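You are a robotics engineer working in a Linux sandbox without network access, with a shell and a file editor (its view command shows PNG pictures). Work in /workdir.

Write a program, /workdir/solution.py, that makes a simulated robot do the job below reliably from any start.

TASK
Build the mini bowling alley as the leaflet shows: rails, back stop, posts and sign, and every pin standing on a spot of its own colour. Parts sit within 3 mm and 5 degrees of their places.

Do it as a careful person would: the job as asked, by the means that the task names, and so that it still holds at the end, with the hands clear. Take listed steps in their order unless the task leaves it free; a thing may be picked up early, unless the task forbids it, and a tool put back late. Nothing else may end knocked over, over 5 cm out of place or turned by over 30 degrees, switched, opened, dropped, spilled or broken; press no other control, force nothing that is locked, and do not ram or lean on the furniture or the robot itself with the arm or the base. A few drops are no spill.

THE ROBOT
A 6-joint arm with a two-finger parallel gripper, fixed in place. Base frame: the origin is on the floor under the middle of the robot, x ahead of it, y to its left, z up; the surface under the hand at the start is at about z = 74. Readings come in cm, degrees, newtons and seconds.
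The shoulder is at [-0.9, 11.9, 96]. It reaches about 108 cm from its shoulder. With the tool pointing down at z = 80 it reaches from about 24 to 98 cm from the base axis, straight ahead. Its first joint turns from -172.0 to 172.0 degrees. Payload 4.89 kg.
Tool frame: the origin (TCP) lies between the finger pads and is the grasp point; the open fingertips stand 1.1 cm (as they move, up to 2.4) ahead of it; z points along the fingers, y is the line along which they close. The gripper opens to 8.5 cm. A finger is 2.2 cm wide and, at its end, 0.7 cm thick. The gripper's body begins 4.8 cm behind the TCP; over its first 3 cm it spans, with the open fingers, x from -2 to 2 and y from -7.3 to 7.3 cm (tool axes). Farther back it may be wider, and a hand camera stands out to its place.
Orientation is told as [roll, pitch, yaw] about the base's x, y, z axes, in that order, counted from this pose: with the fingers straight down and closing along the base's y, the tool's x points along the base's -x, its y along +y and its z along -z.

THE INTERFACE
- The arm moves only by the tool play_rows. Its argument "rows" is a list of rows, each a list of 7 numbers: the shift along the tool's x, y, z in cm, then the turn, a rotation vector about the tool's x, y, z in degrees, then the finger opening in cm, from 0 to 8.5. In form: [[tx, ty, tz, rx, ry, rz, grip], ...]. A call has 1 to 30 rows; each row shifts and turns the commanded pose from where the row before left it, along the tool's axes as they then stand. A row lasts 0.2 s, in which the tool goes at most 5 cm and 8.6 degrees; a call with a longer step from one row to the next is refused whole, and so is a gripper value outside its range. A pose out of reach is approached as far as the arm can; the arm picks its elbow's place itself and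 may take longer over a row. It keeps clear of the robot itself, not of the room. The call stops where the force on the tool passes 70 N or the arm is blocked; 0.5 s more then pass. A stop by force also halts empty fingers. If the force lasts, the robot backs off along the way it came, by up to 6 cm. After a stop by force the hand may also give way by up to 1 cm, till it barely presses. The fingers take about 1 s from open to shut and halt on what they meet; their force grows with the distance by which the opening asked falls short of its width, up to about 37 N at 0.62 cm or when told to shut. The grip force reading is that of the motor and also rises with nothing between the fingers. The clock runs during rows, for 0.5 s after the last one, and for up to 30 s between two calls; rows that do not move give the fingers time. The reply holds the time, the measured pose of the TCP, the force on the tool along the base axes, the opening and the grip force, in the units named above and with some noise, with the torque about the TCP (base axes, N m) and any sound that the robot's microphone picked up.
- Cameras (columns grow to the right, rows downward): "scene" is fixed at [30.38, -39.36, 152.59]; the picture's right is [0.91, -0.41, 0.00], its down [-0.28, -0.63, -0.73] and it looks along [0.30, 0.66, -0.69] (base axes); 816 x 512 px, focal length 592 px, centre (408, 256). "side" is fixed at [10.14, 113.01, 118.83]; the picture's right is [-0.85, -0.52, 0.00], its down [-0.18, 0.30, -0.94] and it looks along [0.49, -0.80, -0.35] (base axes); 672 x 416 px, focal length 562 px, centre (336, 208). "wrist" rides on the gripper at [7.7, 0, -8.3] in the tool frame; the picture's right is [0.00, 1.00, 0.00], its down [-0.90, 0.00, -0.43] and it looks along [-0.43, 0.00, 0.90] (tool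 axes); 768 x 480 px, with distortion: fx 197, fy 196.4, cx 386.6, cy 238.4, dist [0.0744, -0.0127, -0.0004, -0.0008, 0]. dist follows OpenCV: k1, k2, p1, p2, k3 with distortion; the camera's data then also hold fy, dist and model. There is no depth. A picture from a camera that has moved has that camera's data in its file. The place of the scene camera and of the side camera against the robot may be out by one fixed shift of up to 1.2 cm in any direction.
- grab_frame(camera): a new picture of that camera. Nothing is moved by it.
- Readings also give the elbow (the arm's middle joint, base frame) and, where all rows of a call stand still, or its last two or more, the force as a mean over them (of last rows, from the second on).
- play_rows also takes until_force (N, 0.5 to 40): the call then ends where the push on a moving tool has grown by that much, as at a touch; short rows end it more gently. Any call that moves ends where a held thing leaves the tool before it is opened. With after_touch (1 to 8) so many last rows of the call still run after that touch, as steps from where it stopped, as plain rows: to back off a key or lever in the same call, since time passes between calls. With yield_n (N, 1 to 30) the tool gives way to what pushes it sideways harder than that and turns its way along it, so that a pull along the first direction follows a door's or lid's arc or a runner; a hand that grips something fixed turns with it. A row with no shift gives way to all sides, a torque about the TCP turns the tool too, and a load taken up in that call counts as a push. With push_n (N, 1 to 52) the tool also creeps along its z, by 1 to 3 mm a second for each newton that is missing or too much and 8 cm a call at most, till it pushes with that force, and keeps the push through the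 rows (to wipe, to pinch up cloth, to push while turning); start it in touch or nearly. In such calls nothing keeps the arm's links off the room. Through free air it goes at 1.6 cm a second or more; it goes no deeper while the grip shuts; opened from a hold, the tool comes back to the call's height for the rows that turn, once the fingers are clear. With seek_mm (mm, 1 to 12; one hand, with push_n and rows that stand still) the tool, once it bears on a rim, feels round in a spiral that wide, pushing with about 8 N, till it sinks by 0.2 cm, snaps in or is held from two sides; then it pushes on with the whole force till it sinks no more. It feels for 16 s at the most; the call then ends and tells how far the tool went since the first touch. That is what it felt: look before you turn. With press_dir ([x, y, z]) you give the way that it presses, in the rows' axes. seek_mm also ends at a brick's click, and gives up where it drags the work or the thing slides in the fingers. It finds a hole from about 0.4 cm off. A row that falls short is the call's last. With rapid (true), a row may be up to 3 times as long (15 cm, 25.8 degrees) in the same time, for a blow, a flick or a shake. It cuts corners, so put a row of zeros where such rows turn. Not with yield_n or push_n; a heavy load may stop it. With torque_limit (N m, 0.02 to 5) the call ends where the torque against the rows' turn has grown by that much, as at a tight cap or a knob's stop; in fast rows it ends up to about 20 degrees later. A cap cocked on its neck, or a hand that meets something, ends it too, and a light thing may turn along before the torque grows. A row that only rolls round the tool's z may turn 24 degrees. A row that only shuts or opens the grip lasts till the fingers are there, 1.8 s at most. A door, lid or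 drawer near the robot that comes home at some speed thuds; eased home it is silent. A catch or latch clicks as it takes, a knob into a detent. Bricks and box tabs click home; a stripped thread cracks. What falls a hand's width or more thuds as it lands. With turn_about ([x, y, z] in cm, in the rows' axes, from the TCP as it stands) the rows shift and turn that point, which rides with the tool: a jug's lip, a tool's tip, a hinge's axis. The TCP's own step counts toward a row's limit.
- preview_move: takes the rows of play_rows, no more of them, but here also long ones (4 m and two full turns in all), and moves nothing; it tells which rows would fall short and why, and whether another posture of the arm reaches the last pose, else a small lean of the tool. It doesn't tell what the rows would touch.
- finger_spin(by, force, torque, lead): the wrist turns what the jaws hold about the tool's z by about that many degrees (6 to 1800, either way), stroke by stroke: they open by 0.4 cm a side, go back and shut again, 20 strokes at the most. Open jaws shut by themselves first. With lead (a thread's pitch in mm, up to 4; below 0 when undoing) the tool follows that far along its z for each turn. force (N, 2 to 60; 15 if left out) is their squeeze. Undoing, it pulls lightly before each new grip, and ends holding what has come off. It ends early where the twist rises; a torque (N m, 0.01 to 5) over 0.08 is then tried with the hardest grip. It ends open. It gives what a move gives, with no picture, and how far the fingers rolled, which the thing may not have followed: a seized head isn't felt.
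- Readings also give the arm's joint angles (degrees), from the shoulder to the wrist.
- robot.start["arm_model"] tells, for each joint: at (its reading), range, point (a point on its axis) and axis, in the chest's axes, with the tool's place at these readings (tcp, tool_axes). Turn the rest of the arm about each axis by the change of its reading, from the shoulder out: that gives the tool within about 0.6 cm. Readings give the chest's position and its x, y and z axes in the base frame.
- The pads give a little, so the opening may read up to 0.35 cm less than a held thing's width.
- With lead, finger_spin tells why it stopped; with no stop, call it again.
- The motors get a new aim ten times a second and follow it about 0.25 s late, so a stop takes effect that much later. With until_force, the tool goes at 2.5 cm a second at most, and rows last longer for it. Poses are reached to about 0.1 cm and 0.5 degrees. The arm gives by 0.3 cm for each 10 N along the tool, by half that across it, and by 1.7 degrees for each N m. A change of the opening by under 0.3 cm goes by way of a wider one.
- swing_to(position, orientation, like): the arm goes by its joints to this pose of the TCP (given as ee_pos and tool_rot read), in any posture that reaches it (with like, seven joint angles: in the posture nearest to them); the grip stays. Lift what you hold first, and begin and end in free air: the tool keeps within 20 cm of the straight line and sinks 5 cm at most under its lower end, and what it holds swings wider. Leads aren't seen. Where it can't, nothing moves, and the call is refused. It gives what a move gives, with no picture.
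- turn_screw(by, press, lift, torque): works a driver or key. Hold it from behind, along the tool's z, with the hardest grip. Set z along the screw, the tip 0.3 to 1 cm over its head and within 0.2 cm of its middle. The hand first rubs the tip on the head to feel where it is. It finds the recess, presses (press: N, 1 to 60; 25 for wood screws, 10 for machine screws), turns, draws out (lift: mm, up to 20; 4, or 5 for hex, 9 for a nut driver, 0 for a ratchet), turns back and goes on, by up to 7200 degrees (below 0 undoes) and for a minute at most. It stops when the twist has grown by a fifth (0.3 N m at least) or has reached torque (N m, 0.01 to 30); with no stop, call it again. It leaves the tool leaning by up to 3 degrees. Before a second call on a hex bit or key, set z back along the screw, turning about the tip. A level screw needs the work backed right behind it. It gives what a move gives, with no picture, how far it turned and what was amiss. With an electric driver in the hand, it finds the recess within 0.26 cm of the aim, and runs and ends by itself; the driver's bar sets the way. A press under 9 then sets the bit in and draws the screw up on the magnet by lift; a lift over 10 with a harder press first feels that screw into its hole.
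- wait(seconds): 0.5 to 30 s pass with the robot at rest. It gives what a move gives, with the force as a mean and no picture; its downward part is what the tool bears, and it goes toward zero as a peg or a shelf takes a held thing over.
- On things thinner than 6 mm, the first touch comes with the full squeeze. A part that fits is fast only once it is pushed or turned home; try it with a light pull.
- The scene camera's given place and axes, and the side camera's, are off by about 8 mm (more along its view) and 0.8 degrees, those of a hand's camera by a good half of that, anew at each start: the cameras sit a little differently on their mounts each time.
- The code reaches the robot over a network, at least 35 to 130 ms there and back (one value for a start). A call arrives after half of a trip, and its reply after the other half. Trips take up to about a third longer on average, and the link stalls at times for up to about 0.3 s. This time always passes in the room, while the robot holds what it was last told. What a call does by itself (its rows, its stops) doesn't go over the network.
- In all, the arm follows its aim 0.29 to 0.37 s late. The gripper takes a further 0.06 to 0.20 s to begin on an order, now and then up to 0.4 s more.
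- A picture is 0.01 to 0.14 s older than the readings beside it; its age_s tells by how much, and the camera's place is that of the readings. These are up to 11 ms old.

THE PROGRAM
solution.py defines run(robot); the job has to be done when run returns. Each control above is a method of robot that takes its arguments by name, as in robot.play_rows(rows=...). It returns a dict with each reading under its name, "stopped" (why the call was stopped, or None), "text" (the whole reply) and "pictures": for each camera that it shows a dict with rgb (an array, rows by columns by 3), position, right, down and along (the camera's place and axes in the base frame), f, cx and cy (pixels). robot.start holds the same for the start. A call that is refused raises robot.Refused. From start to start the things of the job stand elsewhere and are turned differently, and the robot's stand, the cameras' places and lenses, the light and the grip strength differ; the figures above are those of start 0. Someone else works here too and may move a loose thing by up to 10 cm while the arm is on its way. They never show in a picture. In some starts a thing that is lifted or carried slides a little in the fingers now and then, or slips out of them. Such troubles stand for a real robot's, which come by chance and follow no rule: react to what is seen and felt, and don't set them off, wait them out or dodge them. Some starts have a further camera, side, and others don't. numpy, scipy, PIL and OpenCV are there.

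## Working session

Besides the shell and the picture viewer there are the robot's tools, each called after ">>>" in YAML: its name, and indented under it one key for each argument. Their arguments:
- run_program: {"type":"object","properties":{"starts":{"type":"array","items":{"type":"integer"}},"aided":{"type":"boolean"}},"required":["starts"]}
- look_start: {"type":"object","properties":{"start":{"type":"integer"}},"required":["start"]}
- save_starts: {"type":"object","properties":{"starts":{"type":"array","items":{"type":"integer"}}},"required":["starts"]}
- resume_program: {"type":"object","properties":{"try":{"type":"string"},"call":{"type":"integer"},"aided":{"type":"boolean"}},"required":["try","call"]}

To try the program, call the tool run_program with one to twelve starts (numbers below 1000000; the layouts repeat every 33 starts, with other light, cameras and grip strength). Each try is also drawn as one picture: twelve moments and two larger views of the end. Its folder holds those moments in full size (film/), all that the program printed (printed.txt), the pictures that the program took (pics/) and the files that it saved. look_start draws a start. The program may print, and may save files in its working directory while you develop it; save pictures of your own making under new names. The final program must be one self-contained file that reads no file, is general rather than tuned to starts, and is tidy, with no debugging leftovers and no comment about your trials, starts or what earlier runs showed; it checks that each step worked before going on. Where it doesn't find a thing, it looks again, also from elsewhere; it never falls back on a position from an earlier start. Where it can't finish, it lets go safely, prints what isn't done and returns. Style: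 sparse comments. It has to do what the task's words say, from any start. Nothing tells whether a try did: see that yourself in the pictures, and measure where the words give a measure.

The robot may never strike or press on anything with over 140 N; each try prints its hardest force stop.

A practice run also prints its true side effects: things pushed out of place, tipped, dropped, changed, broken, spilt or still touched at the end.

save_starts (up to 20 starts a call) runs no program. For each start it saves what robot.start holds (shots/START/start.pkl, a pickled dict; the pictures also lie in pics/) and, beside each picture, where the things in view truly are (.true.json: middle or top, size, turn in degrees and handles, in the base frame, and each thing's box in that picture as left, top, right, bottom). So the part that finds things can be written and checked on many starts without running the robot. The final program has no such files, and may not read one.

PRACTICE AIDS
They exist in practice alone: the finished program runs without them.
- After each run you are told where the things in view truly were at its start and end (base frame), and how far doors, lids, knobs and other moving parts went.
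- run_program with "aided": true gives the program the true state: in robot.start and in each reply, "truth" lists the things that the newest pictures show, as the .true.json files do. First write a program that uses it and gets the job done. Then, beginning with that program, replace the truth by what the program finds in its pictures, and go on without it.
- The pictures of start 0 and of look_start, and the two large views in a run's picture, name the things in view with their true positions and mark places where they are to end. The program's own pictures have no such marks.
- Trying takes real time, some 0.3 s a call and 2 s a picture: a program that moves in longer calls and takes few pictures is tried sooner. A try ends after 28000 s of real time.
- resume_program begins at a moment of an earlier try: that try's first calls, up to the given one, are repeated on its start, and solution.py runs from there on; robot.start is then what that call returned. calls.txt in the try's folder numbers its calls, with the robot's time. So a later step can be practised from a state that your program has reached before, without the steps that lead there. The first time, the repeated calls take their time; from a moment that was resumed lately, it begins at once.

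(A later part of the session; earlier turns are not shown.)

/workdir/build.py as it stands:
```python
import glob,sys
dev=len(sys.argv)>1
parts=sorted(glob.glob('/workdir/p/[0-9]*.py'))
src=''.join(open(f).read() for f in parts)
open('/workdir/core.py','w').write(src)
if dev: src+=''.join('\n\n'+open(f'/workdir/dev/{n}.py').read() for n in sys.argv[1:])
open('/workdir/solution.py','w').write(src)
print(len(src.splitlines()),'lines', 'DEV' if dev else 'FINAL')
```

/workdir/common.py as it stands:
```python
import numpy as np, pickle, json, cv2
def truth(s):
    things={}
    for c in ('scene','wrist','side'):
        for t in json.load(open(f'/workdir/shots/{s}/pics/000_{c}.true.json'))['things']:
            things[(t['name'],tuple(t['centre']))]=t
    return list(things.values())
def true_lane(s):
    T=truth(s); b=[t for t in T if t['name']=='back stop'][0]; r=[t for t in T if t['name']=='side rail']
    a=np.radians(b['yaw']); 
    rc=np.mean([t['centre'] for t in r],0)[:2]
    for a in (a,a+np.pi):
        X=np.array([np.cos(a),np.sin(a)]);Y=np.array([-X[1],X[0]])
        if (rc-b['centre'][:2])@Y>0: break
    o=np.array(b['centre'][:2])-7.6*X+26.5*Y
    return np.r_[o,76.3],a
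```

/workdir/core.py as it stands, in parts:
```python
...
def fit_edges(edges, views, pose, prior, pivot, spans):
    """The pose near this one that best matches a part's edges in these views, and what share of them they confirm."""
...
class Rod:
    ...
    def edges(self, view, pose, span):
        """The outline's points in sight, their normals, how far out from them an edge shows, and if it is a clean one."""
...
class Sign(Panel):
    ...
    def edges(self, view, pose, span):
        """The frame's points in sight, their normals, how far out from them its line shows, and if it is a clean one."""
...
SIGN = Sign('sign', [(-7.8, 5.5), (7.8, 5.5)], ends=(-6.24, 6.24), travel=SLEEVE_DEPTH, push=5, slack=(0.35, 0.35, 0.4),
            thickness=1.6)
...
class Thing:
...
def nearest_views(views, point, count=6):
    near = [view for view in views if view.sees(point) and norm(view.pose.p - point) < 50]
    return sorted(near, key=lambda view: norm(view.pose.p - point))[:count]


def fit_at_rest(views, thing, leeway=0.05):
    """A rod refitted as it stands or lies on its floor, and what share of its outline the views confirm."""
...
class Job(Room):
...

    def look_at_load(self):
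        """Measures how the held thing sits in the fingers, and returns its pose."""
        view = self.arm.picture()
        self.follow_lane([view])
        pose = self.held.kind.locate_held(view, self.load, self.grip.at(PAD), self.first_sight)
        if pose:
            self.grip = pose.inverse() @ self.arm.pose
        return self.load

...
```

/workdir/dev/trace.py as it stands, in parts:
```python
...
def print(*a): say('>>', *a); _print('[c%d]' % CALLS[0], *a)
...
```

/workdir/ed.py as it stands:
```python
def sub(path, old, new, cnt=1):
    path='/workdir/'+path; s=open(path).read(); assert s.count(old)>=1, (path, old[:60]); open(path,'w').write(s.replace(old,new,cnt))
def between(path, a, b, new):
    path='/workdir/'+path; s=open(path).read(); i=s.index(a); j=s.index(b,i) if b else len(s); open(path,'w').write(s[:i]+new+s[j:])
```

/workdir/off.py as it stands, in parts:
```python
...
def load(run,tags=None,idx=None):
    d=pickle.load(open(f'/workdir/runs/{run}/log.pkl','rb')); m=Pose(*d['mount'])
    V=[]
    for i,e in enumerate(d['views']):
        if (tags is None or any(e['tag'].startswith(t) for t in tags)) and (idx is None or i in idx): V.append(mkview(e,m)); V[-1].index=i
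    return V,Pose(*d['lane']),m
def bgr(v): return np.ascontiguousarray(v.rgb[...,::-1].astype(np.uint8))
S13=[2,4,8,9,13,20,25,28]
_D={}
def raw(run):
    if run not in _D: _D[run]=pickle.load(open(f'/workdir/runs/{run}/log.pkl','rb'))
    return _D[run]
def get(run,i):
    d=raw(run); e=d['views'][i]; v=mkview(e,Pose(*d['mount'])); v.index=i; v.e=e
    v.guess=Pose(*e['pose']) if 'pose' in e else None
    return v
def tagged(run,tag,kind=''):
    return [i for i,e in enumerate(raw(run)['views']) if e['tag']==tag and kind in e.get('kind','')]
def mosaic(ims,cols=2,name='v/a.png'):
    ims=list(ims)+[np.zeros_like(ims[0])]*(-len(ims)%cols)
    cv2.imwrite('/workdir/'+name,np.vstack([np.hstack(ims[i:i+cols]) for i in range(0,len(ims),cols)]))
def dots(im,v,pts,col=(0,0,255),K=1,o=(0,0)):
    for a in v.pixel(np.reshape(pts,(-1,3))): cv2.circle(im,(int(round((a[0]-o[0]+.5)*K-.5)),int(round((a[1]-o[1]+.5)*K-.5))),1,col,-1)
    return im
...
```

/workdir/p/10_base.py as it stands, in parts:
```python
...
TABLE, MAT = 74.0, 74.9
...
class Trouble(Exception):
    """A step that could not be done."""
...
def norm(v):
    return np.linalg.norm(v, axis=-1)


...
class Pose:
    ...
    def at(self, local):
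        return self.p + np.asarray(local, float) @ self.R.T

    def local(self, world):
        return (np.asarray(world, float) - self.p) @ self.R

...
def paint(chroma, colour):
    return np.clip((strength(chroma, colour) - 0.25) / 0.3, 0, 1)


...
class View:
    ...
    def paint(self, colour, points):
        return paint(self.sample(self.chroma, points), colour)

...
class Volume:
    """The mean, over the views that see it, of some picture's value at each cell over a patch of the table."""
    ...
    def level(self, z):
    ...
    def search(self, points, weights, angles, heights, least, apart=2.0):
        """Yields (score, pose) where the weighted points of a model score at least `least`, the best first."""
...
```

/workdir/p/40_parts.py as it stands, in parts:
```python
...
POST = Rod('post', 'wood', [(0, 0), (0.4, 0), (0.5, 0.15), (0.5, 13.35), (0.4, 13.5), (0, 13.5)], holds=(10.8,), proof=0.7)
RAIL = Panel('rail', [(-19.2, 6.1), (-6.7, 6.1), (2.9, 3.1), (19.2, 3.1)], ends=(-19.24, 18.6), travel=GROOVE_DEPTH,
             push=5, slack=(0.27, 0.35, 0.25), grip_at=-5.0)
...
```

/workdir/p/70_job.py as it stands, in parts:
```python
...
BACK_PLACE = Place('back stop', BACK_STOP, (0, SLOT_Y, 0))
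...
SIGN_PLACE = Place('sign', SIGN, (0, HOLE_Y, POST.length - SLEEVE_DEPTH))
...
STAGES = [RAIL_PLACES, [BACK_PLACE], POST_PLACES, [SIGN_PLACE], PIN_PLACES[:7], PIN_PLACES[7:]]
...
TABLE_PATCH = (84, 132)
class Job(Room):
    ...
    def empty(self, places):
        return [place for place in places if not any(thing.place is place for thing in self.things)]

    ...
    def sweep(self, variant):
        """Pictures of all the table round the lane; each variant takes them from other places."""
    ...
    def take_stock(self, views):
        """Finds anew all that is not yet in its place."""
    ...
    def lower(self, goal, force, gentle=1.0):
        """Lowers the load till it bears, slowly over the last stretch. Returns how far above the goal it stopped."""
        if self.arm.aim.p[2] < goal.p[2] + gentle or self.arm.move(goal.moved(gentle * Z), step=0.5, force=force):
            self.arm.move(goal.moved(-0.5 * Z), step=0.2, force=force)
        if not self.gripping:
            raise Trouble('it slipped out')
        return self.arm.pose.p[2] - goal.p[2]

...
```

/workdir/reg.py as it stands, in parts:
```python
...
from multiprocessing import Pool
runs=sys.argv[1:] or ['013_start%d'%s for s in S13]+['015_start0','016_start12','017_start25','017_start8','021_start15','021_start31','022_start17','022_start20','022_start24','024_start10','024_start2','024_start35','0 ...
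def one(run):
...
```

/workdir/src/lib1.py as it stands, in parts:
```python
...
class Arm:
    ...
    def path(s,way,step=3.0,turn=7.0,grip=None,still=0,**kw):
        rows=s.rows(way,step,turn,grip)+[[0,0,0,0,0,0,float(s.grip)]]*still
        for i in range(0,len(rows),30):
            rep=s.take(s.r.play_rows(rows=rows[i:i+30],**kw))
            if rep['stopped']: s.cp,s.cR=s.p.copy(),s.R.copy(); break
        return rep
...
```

```bash
cd /workdir && cat > t41.py <<'E'
from off import *
ims=[]
for run in('024_start2','024_start35'):
    for i in tagged(run,'look_at_load','sign')[:1]:
        v=get(run,i); p,n,o,c=SIGN.edges(v,v.guess,.9)
        print(run,len(p),c.sum(),o[c].round(2), fit_edges(SIGN.edges,[v],v.guess,(0.5, 0.3, 0.03, 1, 0.3, 3), SIGN.MIDDLE, (0.9, 0.6, 0.4, 0.25))[1])
        im=bgr(v); im[v.clear<.5]//=2; ims.append(dots(im,v,v.guess.at(p)))
V,lane,m=load('024_start5',['sweep'])
c=np.array([25.8,-70.2,76.1])
for v in nearest_views([v for v in V if 55<v.index<95],c)[:4:2]: ims.append(bgr(v))
mosaic(ims,2)
E
python t41.py; sed -n '20,50p' runs/024_start5/trace.txt | cut -c1-200
```

```text
024_start2 16 15 [ 0.09  0.06  0.02 -0.01 -0.02 -0.01 -0.    0.    0.03  0.58  0.05  0.01 -0.06 -0.06 -0.05] 0.9444444444444444
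024_start35 11 11 [ 0.02  0.02  0.03  0.04  0.04  0.22 -0.02 -0.02  0.02  0.02  0.03] 0.0
[254 c120 p49] load back stop d [-0.  0.  0.] [-0.  0.  0.] at [ -0.05 -16.84   8.13] e[ 0.03  0.04 -0.06] t0.2/0 dyaw -0.0
[262 c124 p49] lower short -0.06 F [-1.34  1.63  9.4 ] 
[263 c125 p50] load back stop d [-0.   -0.   -0.01] [ 0.  0. -0.] at [ -0.03 -16.66  -0.07] e[ 0.05  0.07 -0.06] t0.2/0 dyaw 0.0
[270 c132 p52] panel back stop True [ -0.08 -16.75   0.04] yaw 0.1 e[-0.01 -0.02  0.05] t0.2/0 dyaw 0.2
[276 c138 p55] post e[-0.06  0.13 -0.03] t0.1/0
[282 c144 p58] post e[-0.01  0.04 -0.06] t0.3/0
[285 c146 p59] take post [  2.73 -38.46  -1.49] tilt 0 open 2.8 e[-0.06  0.13 -0.03] t0.1/0
[295 c153 p61] load post d [-0.03  0.03 -0.  ] [ 0.13  0.14 -0.  ] at [ -7.09 -19.98   8.07] e[ 0.02 -0.08 -0.07] t0.1/0
[299 c155 p61] lower short -0.49 F [-0.5  -0.21 -0.4 ] 
[302 c157 p61] lower short -0.09 F [-1.06 -0.35  8.4 ] 
[306 c161 p62] take post [  8.82 -38.46  -1.52] tilt 0 open 2.8 e[-0.01  0.04 -0.06] t0.3/0
[313 c167 p63] >> post: a move was stopped: stopped in row 8: the held thing left the tool; the commanded pose is now the measured one
[313 c167 p63] let_go
[372 c217 p87] stock bl bl bl bl gr gr gr ye yeL re ra* ra* ba* po* po si
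[383 c223 p90] >> post: it does not show where it was
[383 c223 p90] let_go
[443 c273 p114] stock bl bl bl bl gr gr gr ye yeL re ra* ra* ba* po* si
[443 c273 p114] >> post: not found
[443 c273 p114] let_go
[500 c323 p138] stock bl bl bl bl gr gr gr ye yeL re ra* ra* ba* po* si
[500 c323 p138] >> post: not found
[500 c323 p138] let_go
[500 c323 p138] >> ABORT troubles
[505 c323 p138] >> errors r0.16 r0.21 b0.09 p0.03 p11.94/84 s32.51 b45.78 b46.30 b47.04 b47.87 g48.45 g47.48 g46.92 y39.76 y37.62 r29.64
[505 c323 p138] end
```

View /workdir/v/a.png

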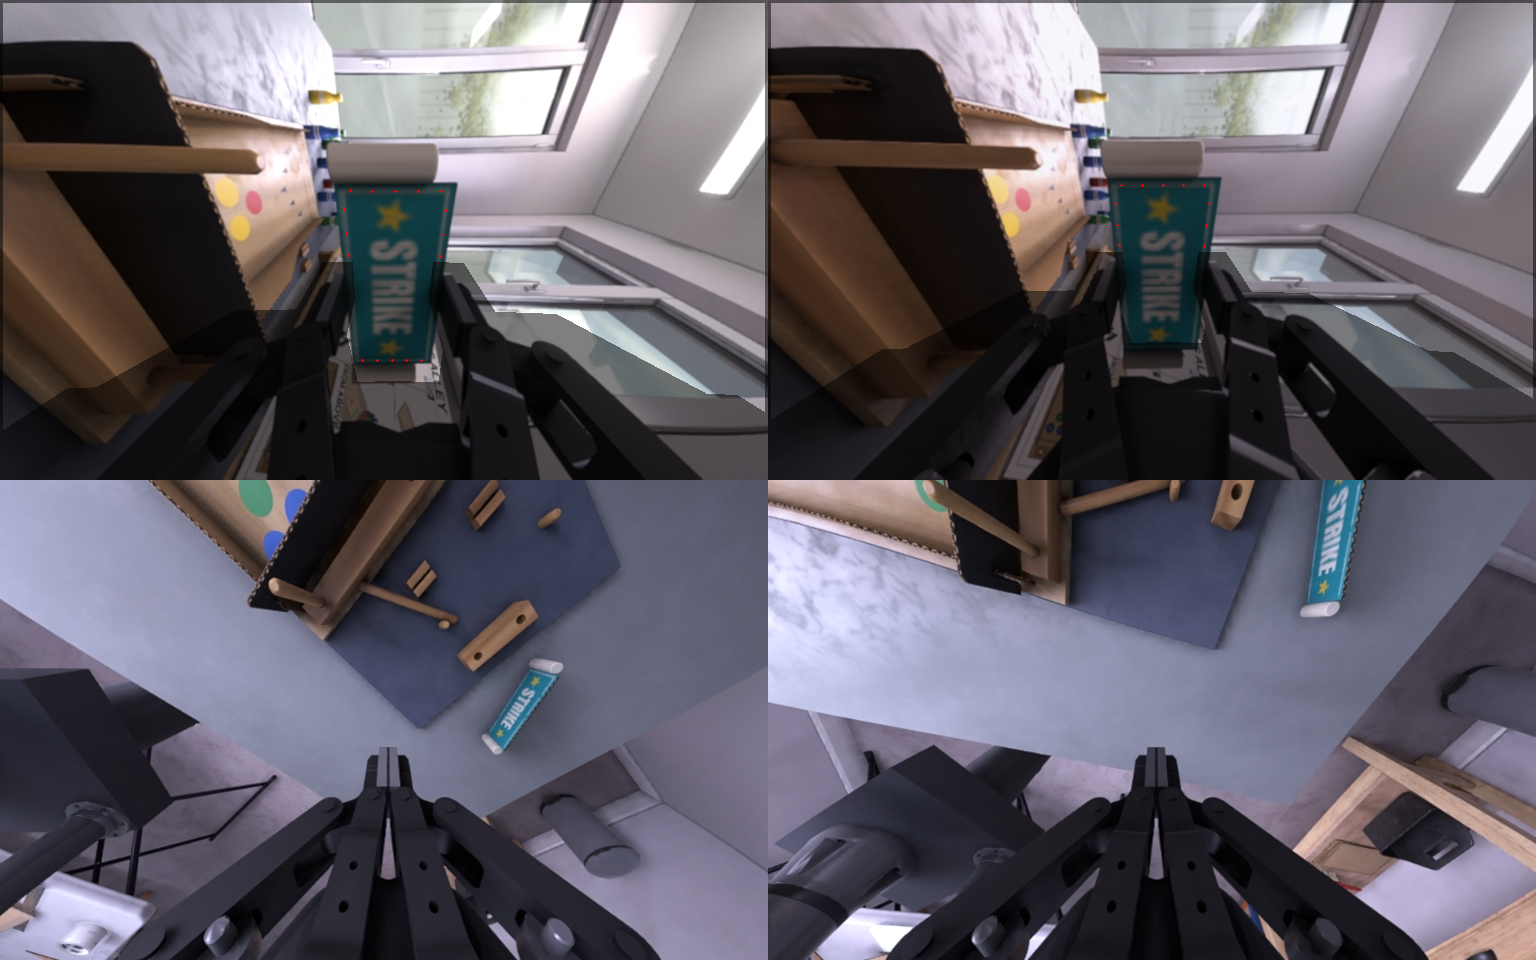

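```bash
cd /workdir && python - <<'E'
import glob,re,os
import numpy as np
for r in sorted(glob.glob('runs/01[4-9]*')+glob.glob('runs/02*')):
    f=r+'/trace.txt' if os.path.exists(r+'/trace.txt') else r+'/printed.txt'
    if not os.path.exists(f): continue
    n=0;ev=[];cur=''
    for l in open(f):
        m=re.search(r'\] take (\w+)( pin)?',l)
        if m: n+=1; cur=m.group(1)+(m.group(2) or ''); first=True
        m=re.search(r'load (rail|back stop|sign|post) d \[([^\]]*)\]',l)
        if m:
            d=np.array(m.group(2).split(),float)
            if abs(d[2])>.4: ev.append('#%d %s slid %.1f'%(n,m.group(1),d[2]))
        m=re.search(r'lower short (\S+)',l)
        if m and 'pin' in cur and first:
            first=False
            if float(m.group(1))>.45: ev.append('#%d %s short %s'%(n,cur,m.group(1)))
        if 'left the tool' in l or 'slipped' in l: ev.append('#%d %s OUT'%(n,cur))
    print(r[5:],n,'takes;',', '.join(ev))
E
grep -l "left the tool" runs/*/*.txt
```

```text
014_start0 58 takes; #3 rail OUT, #11 blue pin short 0.95, #21 red pin short 1.09, #33 blue pin short 0.60, #34 blue pin short 1.11, #35 blue pin short 1.37, #36 blue pin short 0.86, #39 blue pin short 1.43, #41 blue pin short 2.94, #43 green pin short 1.41, #47 green pin short 2.36, #50 green pin short 1.42, #52 green pin short 1.07, #54 green pin short 1.11, #56 green pin short 1.43, #58 green pin short 1.40
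014_start8 30 takes; #16 blue pin short 1.48, #17 blue pin short 0.51, #22 yellow pin short 1.05
015_start0 12 takes; #12 sign slid -0.7
015_start13 11 takes; 
015_start25 2 takes; 
015_start8 2 takes; 
016_start12 25 takes; 
016_start25 2 takes; #1 rail slid 0.8
016_start8 16 takes; 
016_start9 21 takes; #7 back stop slid -1.9, #15 sign slid -0.7
017_start25 14 takes; #6 sign slid -0.6
017_start4 16 takes; 
017_start8 18 takes; 
017_start9 18 takes; 
021_start15 18 takes; 
021_start17 0 takes; 
021_start2 5 takes; 
021_start20 0 takes; 
021_start24 0 takes; 
021_start25 0 takes; 
021_start31 20 takes; 
021_start8 0 takes; 
022_start17 19 takes; 
022_start20 18 takes; #6 sign OUT
022_start24 17 takes; 
022_start25 19 takes; #16 yellow pin short 1.34
023_start0 0 takes; 
023_start33 0 takes; 
023_start66 0 takes; 
023_start99 0 takes; 
024_start10 18 takes; 
024_start2 17 takes; 
024_start35 17 takes; #1 rail slid -0.9
024_start5 5 takes; #1 rail slid -0.5, #5 post OUT
runs/014_start0/printed.txt
runs/022_start20/printed.txt
runs/022_start20/trace.txt
runs/024_start5/printed.txt
runs/024_start5/trace.txt
```

```bash
cd /workdir && python - <<'E'
from ed import sub as S, between as B
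f='p/70_job.py'
S(f,'''        if kind is RAIL and not engaged and not self.empty([BACK_PLACE]):
            raise Trouble('it cannot be lifted from under the back stop')
''','')
S(f,'''        """Looks over what is built, and takes as not done whatever has left its place."""
        for panel in [thing for thing in self.things if isinstance(thing.kind, Panel) and thing.place]:''','''        """Takes as not done whatever has left its place. The back stop tells of the rails, and the sign of the posts."""
        for panel in [thing for thing in self.things if thing.place in (BACK_PLACE, SIGN_PLACE)]:''')
S(f,'''        self.take_stock(survey)

''','''        self.take_stock(survey)
        if len(self.things) < sum(map(len, STAGES)):
            self.take_stock(self.sweep(1))

''')
S(f,"for attempt in range(4):\n            short = self.lower(goal, 4, gentle=2.3)","for attempt in range(5):\n            short = self.lower(goal, 4, gentle=2.3)")
S(f,"< 0.14 or attempt == 3:","< 0.11 or attempt == 4:")
S('p/40_parts.py',"np.linspace(-0.85, 0.85, 9)","np.linspace(-0.85, 0.85, 17)")
E
python build.py log trace; cat > t42.py <<'E'
from off import *
V0,lane,m=load('024_start5',['sweep'])
for lo,hi in((63,87),(90,114),(114,138),(0,30)):
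    V=[v for v in V0 if lo<=v.index<hi]
    vol=Volume(V,lambda view: paint(view.chroma,'wood'),lane,TABLE_PATCH)
    t=time.time(); G=POST.search(vol,True,[TABLE,MAT,MAT+.8],0.3); print('search',time.time()-t)
    for s,p in G:
        th=Thing(POST,p); pose,sup=fit_at_rest(V,th,0.6)
        print('%.2f'%s,lane.local(th.middle),'->','%.2f'%sup,lane.local(pose.at(6.75*Z)),pose.z@lane.R,pose.at(6.75*Z)-[25.8,-70.2,76.1] if norm(pose.at(6.75*Z)-[25.8,-70.2,76.1])<3 else '')
E
python t42.py
```

```text
1926 lines DEV
search 0.3091282844543457
0.64 [-10.4   15.1   -0.11] -> 0.32 [-10.46  15.22  -0.34] [0. 1. 0.] 
0.62 [34.5  23.6  -1.81] -> 0.47 [33.8  23.99 -1.55] [-0.98 -0.11 -0.18] 
0.60 [10.4  15.5  -0.11] -> 0.44 [10.58 15.14 -0.51] [0.   1.   0.01] 
0.56 [ 8.83 -4.71 -0.11] -> 0.09 [ 8.84 -4.65  0.18] [-0.38 -0.92 -0.04] 
0.54 [-8.43 -5.11 -0.11] -> 0.07 [-8.19 -5.34  0.14] [ 0.36 -0.93  0.02] 
0.53 [  0.85 -27.69  -0.11] -> 0.82 [  0.59 -27.34  -0.11] [-0.48  0.87  0.12] [-0.02  0.11  0.11]
0.53 [ 13.5  -11.18  -0.11] -> 0.14 [ 13.04 -11.33  -0.25] [ 0.99 -0.11 -0.01] 
0.52 [33.5  25.2  -0.11] -> 0.48 [33.42 24.88 -0.04] [ 1.   -0.01 -0.01] 
0.51 [10.4   5.7  -0.11] -> 0.36 [10.57  5.8  -0.49] [-0.   -1.    0.03] 
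0.51 [-4.1  16.8  -0.11] -> 0.05 [-4.29 17.61 -1.19] [ 0.97  0.16 -0.17] 
0.50 [ 9.51 -8.75 -0.11] -> 0.18 [ 9.67 -9.23 -0.22] [ 0.89 -0.46 -0.05] 
0.49 [-10.     7.5   -0.11] -> 0.17 [-9.84  7.68  1.22] [-0.02  1.   -0.03] 
search 0.2811872959136963
0.65 [ 24.03 -26.49  -0.91] -> 0.00 [ 24.   -26.4   -0.91] [-0.34  0.94  0.  ] 
0.60 [10.   15.1  -0.11] -> 0.37 [10.4  15.26  0.32] [ 0.03  0.99 -0.1 ] 
0.60 [ 10.8  -15.3   -0.11] -> 0.34 [ 11.13 -15.21  -0.95] [-0.    1.    0.01] 
0.59 [ 25.2  -13.9   -0.91] -> 0.00 [ 25.2  -14.    -0.91] [ 0. -1.  0.] 
0.56 [ 8.77 -5.29 -0.11] -> 0.10 [ 8.93 -4.94 -0.6 ] [ 0.43  0.9  -0.11] 
0.55 [-9.6  15.3  -0.11] -> 0.46 [-10.43  15.22  -0.74] [-0. -1.  0.] 
0.55 [  9.17 -12.31  -0.11] -> 0.11 [  8.58 -11.52   0.24] [ 0.32 -0.95  0.07] 
0.53 [10.8  -7.3  -0.11] -> 0.34 [10.45 -7.18  0.93] [-0.05  1.    0.03] 
0.53 [25.2  -5.9  -0.91] -> 0.00 [25.2  -6.   -0.91] [ 0. -1.  0.] 
0.52 [10.4   2.1  -0.11] -> 0.35 [10.01  2.9   1.47] [-0.07 -0.98  0.2 ] 
0.52 [ 24.82 -21.5   -0.91] -> 0.00 [ 24.8  -21.6   -0.91] [-0.17 -0.98  0.  ] 
0.50 [ 13.7  -11.22  -0.11] -> 0.14 [ 12.6  -11.76  -0.57] [-0.98  0.17  0.07] 
search 0.2623310089111328
0.67 [35.3  24.   -1.81] -> 0.40 [34.99 23.82 -1.97] [-1.   -0.01  0.  ] 
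0.61 [10.   15.3  -0.11] -> 0.24 [10.46 15.19  0.23] [-0.02 -1.    0.06] 
0.61 [  0.35 -27.11  -0.11] -> 0.81 [  0.61 -27.35  -0.11] [ 0.47 -0.87 -0.11] [-0.01  0.09  0.11]
0.57 [-10.4   14.7   -0.11] -> 0.38 [-10.42  15.22  -0.15] [-0.01  1.   -0.03] 
0.54 [  2.4  -36.1   -0.11] -> 0.06 [  2.41 -36.37  -0.86] [-0.02  0.99  0.14] 
0.54 [ 8.77 -5.29 -0.11] -> 0.06 [ 8.79 -4.83  0.03] [0.38 0.92 0.06] 
0.53 [ 10.   -10.3   -0.11] -> 0.24 [ 10.55 -10.22  -0.18] [ 0.   -1.    0.01] 
0.52 [10.    7.1  -0.11] -> 0.22 [10.36  6.97  0.43] [ 0.01  1.   -0.05] 
0.52 [  6.1  -37.6   -0.91] -> 0.31 [  6.77 -37.43  -0.42] [-1.    0.    0.01] 
0.50 [ 8.83 -1.11 -0.11] -> 0.05 [ 8.   -4.45 -0.68] [-0.21 -0.98  0.06] 
0.49 [ 13.7  -11.22  -0.11] -> 0.15 [ 13.22 -11.42  -0.36] [-0.99  0.12  0.04] 
0.49 [-8.83 -5.11 -0.11] -> 0.09 [-8.5  -4.83  0.37] [ 0.38 -0.92  0.01] 
search 0.25799083709716797
0.61 [ 14.8  -11.9   -0.11] -> 0.24 [ 15.13 -12.22  -0.91] [ 0.   -1.   -0.02] 
0.60 [10.   15.1  -0.11] -> 0.04 [10.36 15.19 -0.11] [0.02 1.   0.04] 
0.58 [  6.1  -38.4   -1.81] -> 0.30 [  6.2  -38.18  -4.51] [-1.   -0.   -0.01] 
0.56 [-9.6  15.1  -0.11] -> 0.00 [-9.58 15.2  -0.22] [ 0.08  1.   -0.01] 
0.54 [ 19.2  -12.1   -0.91] -> 0.30 [ 19.15 -12.54  -1.1 ] [ 0.01  1.   -0.02] 
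0.53 [14.8  12.7  -0.11] -> 0.29 [15.17 12.73 -0.92] [ 0.01  1.   -0.03] 
0.52 [ 10.   -14.7   -0.11] -> 0.04 [ 10.65 -15.25  -0.1 ] [ 0.01 -1.   -0.01] 
0.52 [ -9.6  -15.3   -0.11] -> 0.03 [ -9.97 -14.8    0.35] [-0.07  1.   -0.07] 
0.51 [10.    7.1  -0.11] -> 0.00 [ 9.71  6.38 -0.27] [ 0.01  1.   -0.02] 
0.51 [ -4.3  -21.2   -0.11] -> 0.28 [ -4.02 -21.49  -0.71] [-1.    0.01 -0.05] 
0.50 [14.8  -3.5  -0.11] -> 0.25 [14.91 -3.93 -0.1 ] [ 0.03 -0.99 -0.1 ] 
0.50 [-3.7  17.2  -0.11] -> 0.11 [-4.01 17.28  0.11] [ 1.   -0.03  0.08] 
```

```bash
cd /workdir && python - <<'E'
from ed import sub as S, between as B
S('p/40_parts.py','''        return [(score, pose @ model) for score, pose in
                itertools.islice(volume.search(points, weights, angles, floors, least, apart=1.7), 12)]''','''        return [(score, pose @ model) for score, pose in
                itertools.islice(volume.search(points, weights, angles, floors, least, apart=1.7), most)]''')
S('p/40_parts.py',"def search(self, volume, lying, floors, least):","def search(self, volume, lying, floors, least, most=12):")
E
python build.py log trace; cat > t43.py <<'E'
from off import *
import off
from multiprocessing import Pool
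runs=[('024_start5',63,87),('024_start5',90,114),('024_start5',114,138)]+[(r,0,31) for r in ['013_start%d'%s for s in S13]+['015_start0','016_start12','017_start25','017_start8','021_start15','021_start31','022_start17','022_start20','022_start24','024_start10','024_start2','024_start35','024_start5']]+[('024_start35',105,129),('024_start35',133,157)]
def one(a):
    run,lo,hi=a
    d=raw(run); lane=Pose(*d['lane'])
    V=[get(run,i) for i,e in enumerate(d['views']) if lo<=i<hi and e['tag'] in('sweep','survey')]; off._D.clear()
    vol=Volume(V,lambda view: paint(view.chroma,'wood'),lane,TABLE_PATCH); t=time.time()
    S=[(s,fit_at_rest(V,Thing(POST,p),0.05)[1],lane.local(p.p)) for s,p in POST.search(vol,False,[MAT,lane.p[2]],0.5)]
    L=[(fit_at_rest(V,Thing(POST,p),0.6)[1],i,s,lane.local(p.at(6.75*Z))) for i,(s,p) in enumerate(POST.search(vol,True,[TABLE,MAT,MAT+.8],0.35,50))]
    return '%s %d %.0fs S '%(run,lo,time.time()-t)+' '.join('%.2f/%.2f(%.0f,%.0f)'%(s,u,*p[:2]) for s,u,p in S[:5])+' L '+' '.join('#%d %.2f/%.2f(%.0f,%.0f)'%(i,s,u,*p[:2]) for u,i,s,p in sorted(L,key=lambda l:-l[0])[:2])
with Pool(2) as p:
    for r in p.imap(one,runs): print(r,flush=True)
E
python t43.py
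```

```text
1926 lines DEV
024_start5 63 6s S 0.83/0.49(-7,-20) 0.55/0.06(23,-8) L #5 0.53/0.82(1,-28) #7 0.52/0.48(34,25)
024_start5 90 5s S 0.79/0.48(-7,-20) L #14 0.49/0.79(1,-28) #41 0.39/0.52(30,25)
024_start5 114 9s S 0.87/0.49(-7,-20) L #2 0.61/0.81(0,-27) #0 0.67/0.40(35,24)
013_start2 0 6s S 0.84/0.42(2,-38) 0.82/0.43(8,-38) 0.65/0.22(6,-40) 0.57/0.04(24,-9) 0.56/0.09(24,-19) L #8 0.48/0.38(-4,-21) #15 0.44/0.38(4,-22)
013_start4 0 9s S 0.83/0.42(2,-38) 0.81/0.41(9,-38) 0.66/0.22(6,-40) 0.65/0.10(24,-19) L #10 0.50/0.43(-4,-22) #15 0.47/0.42(-2,-20)
013_start8 0 7s S 0.86/0.42(2,-38) 0.82/0.43(8,-38) 0.67/0.29(5,-40) 0.65/0.16(24,-17) 0.56/0.08(25,-7) L #4 0.50/0.52(-4,17) #10 0.46/0.43(4,-22)
013_start9 0 8s S 0.84/0.42(2,-38) 0.82/0.43(8,-38) 0.66/0.28(6,-40) 0.62/0.15(24,-16) 0.53/0.07(25,-6) L #18 0.48/0.41(-2,-20) #1 0.59/0.39(14,12)
013_start13 0 7s S 0.81/0.36(9,-38) 0.79/0.32(2,-38) 0.69/0.10(24,-19) 0.60/0.04(24,-9) 0.58/0.32(5,-40) L #22 0.46/0.42(26,-10) #21 0.47/0.42(2,-20)
013_start20 0 6s S 0.82/0.43(2,-38) 0.79/0.43(9,-38) 0.66/0.28(5,-40) 0.59/0.10(24,-19) 0.53/0.09(24,-8) L #28 0.44/0.46(4,-22) #29 0.44/0.44(2,-19)
013_start25 0 5s S 0.83/0.44(3,-38) 0.82/0.43(8,-38) 0.69/0.30(5,-40) 0.59/0.03(24,-11) 0.56/0.07(24,-21) L #10 0.45/0.44(5,-22) #5 0.49/0.44(-4,17)
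013_start28 0 8s S 0.84/0.43(2,-38) 0.82/0.42(8,-38) 0.70/0.28(5,-40) 0.67/0.10(24,-19) 0.52/0.07(24,-9) L #13 0.48/0.42(4,-22) #17 0.46/0.38(-5,-22)
015_start0 0 9s S 0.84/0.56(2,-38) 0.83/0.57(9,-38) 0.62/0.17(24,-21) 0.59/0.11(24,-10) 0.53/0.14(15,-15) L #38 0.39/0.43(3,-20) #25 0.43/0.42(8,-26)
016_start12 0 6s S 0.85/0.57(2,-38) 0.84/0.57(9,-38) 0.57/0.15(23,-20) 0.52/0.03(24,-10) L #5 0.54/0.42(-4,-21) #15 0.46/0.42(5,-22)
017_start25 0 5s S 0.84/0.55(4,-38) 0.83/0.58(10,-38) 0.61/0.11(25,-21) 0.50/0.15(26,-20) L #6 0.46/0.43(4,-22) #16 0.42/0.41(9,-26)
017_start8 0 5s S 0.86/0.57(2,-38) 0.83/0.56(9,-38) 0.66/0.17(25,-17) 0.60/0.17(24,-7) 0.54/0.14(23,-18) L #8 0.48/0.40(5,-22) #4 0.51/0.39(-4,-21)
021_start15 0 5s S 0.84/0.53(2,-38) 0.83/0.57(9,-38) 0.61/0.14(24,-8) 0.60/0.15(24,-19) 0.52/0.06(24,-13) L #15 0.47/0.43(4,-22) #11 0.50/0.40(8,-26)
021_start31 0 5s S 0.85/0.57(2,-38) 0.84/0.57(9,-38) 0.56/0.16(24,-19) 0.52/0.09(24,-8) L #13 0.46/0.41(8,-26) #25 0.41/0.40(3,-20)
022_start17 0 8s S 0.85/0.57(2,-38) 0.83/0.57(9,-38) 0.62/0.18(24,-19) 0.54/0.12(24,-9) 0.51/0.06(24,-14) L #27 0.43/0.44(3,-20) #8 0.51/0.43(8,-26)
022_start20 0 6s S 0.84/0.57(3,-38) 0.83/0.56(9,-38) 0.57/0.16(24,-18) 0.56/0.17(24,-8) 0.54/0.10(15,-11) L #40 0.42/0.45(26,-10) #49 0.39/0.44(23,-4)
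022_start24 0 7s S 0.84/0.57(3,-38) 0.83/0.58(9,-38) 0.63/0.16(24,-19) 0.57/0.04(24,-8) 0.53/0.04(23,-15) L #27 0.44/0.46(25,-10) #17 0.48/0.41(8,-26)
024_start10 0 7s S 0.83/0.56(3,-38) 0.83/0.56(9,-38) 0.64/0.13(25,-6) 0.61/0.13(24,-17) L #17 0.47/0.40(8,-26) #7 0.52/0.40(-4,-21)
024_start2 0 6s S 0.85/0.56(2,-38) 0.84/0.57(9,-38) 0.57/0.16(24,-19) 0.52/0.05(24,-15) 0.52/0.03(24,-9) L #0 0.62/0.39(14,-12) #15 0.46/0.38(4,-22)
024_start35 0 5s S 0.82/0.55(9,-38) 0.82/0.52(2,-38) 0.65/0.15(24,-19) 0.62/0.17(24,-9) 0.51/0.19(26,-19) L #11 0.49/0.45(5,-22) #10 0.50/0.42(-3,-20)
024_start5 0 6s S 0.85/0.55(2,-38) 0.83/0.56(9,-38) 0.65/0.14(24,-19) 0.51/0.03(24,-9) L #14 0.47/0.39(8,-26) #37 0.38/0.35(7,-22)
024_start35 105 7s S 0.59/0.05(24,-9) 0.59/0.06(24,-15) 0.58/0.06(24,-19) 0.53/0.05(24,-14) L #9 0.48/0.47(36,-21) #40 0.37/0.47(8,8)
024_start35 133 5s S 0.54/0.03(8,-1) 0.51/0.11(22,-20) L #14 0.48/0.66(25,-1) #24 0.45/0.46(34,-19)
```

```bash
cd /workdir && cat > t44.py <<'E'
from off import *
ims=[]
for run,lo,hi in[('024_start5',63,87),('024_start5',90,114),('024_start35',105,129)]:
    d=raw(run); lane=Pose(*d['lane'])
    V=[get(run,i) for i,e in enumerate(d['views']) if lo<=i<hi and e['tag'] in('sweep','survey')]
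    vol=Volume(V,lambda view: paint(view.chroma,'wood'),lane,TABLE_PATCH)
    for z in(MAT+.8,MAT+1.9,MAT+2.8):
        L=vol.level(z)[60:170,40:220]; im=np.repeat((L*200).astype(np.uint8)[...,None],3,2); im[L>.7]=(0,160,255); im[L>.85]=(0,0,255)
        ims.append(cv2.resize(im,None,fx=2.7,fy=2.7,interpolation=cv2.INTER_NEAREST))
mosaic(ims,3)
ims=[cv2.resize(cv2.imread(f'shots/{s}/pics/000_scene.png'),(204,128)) for s in range(33)]
mosaic(ims,7,'v/b.png')
E
python t44.py
```

```text
(no output)
```

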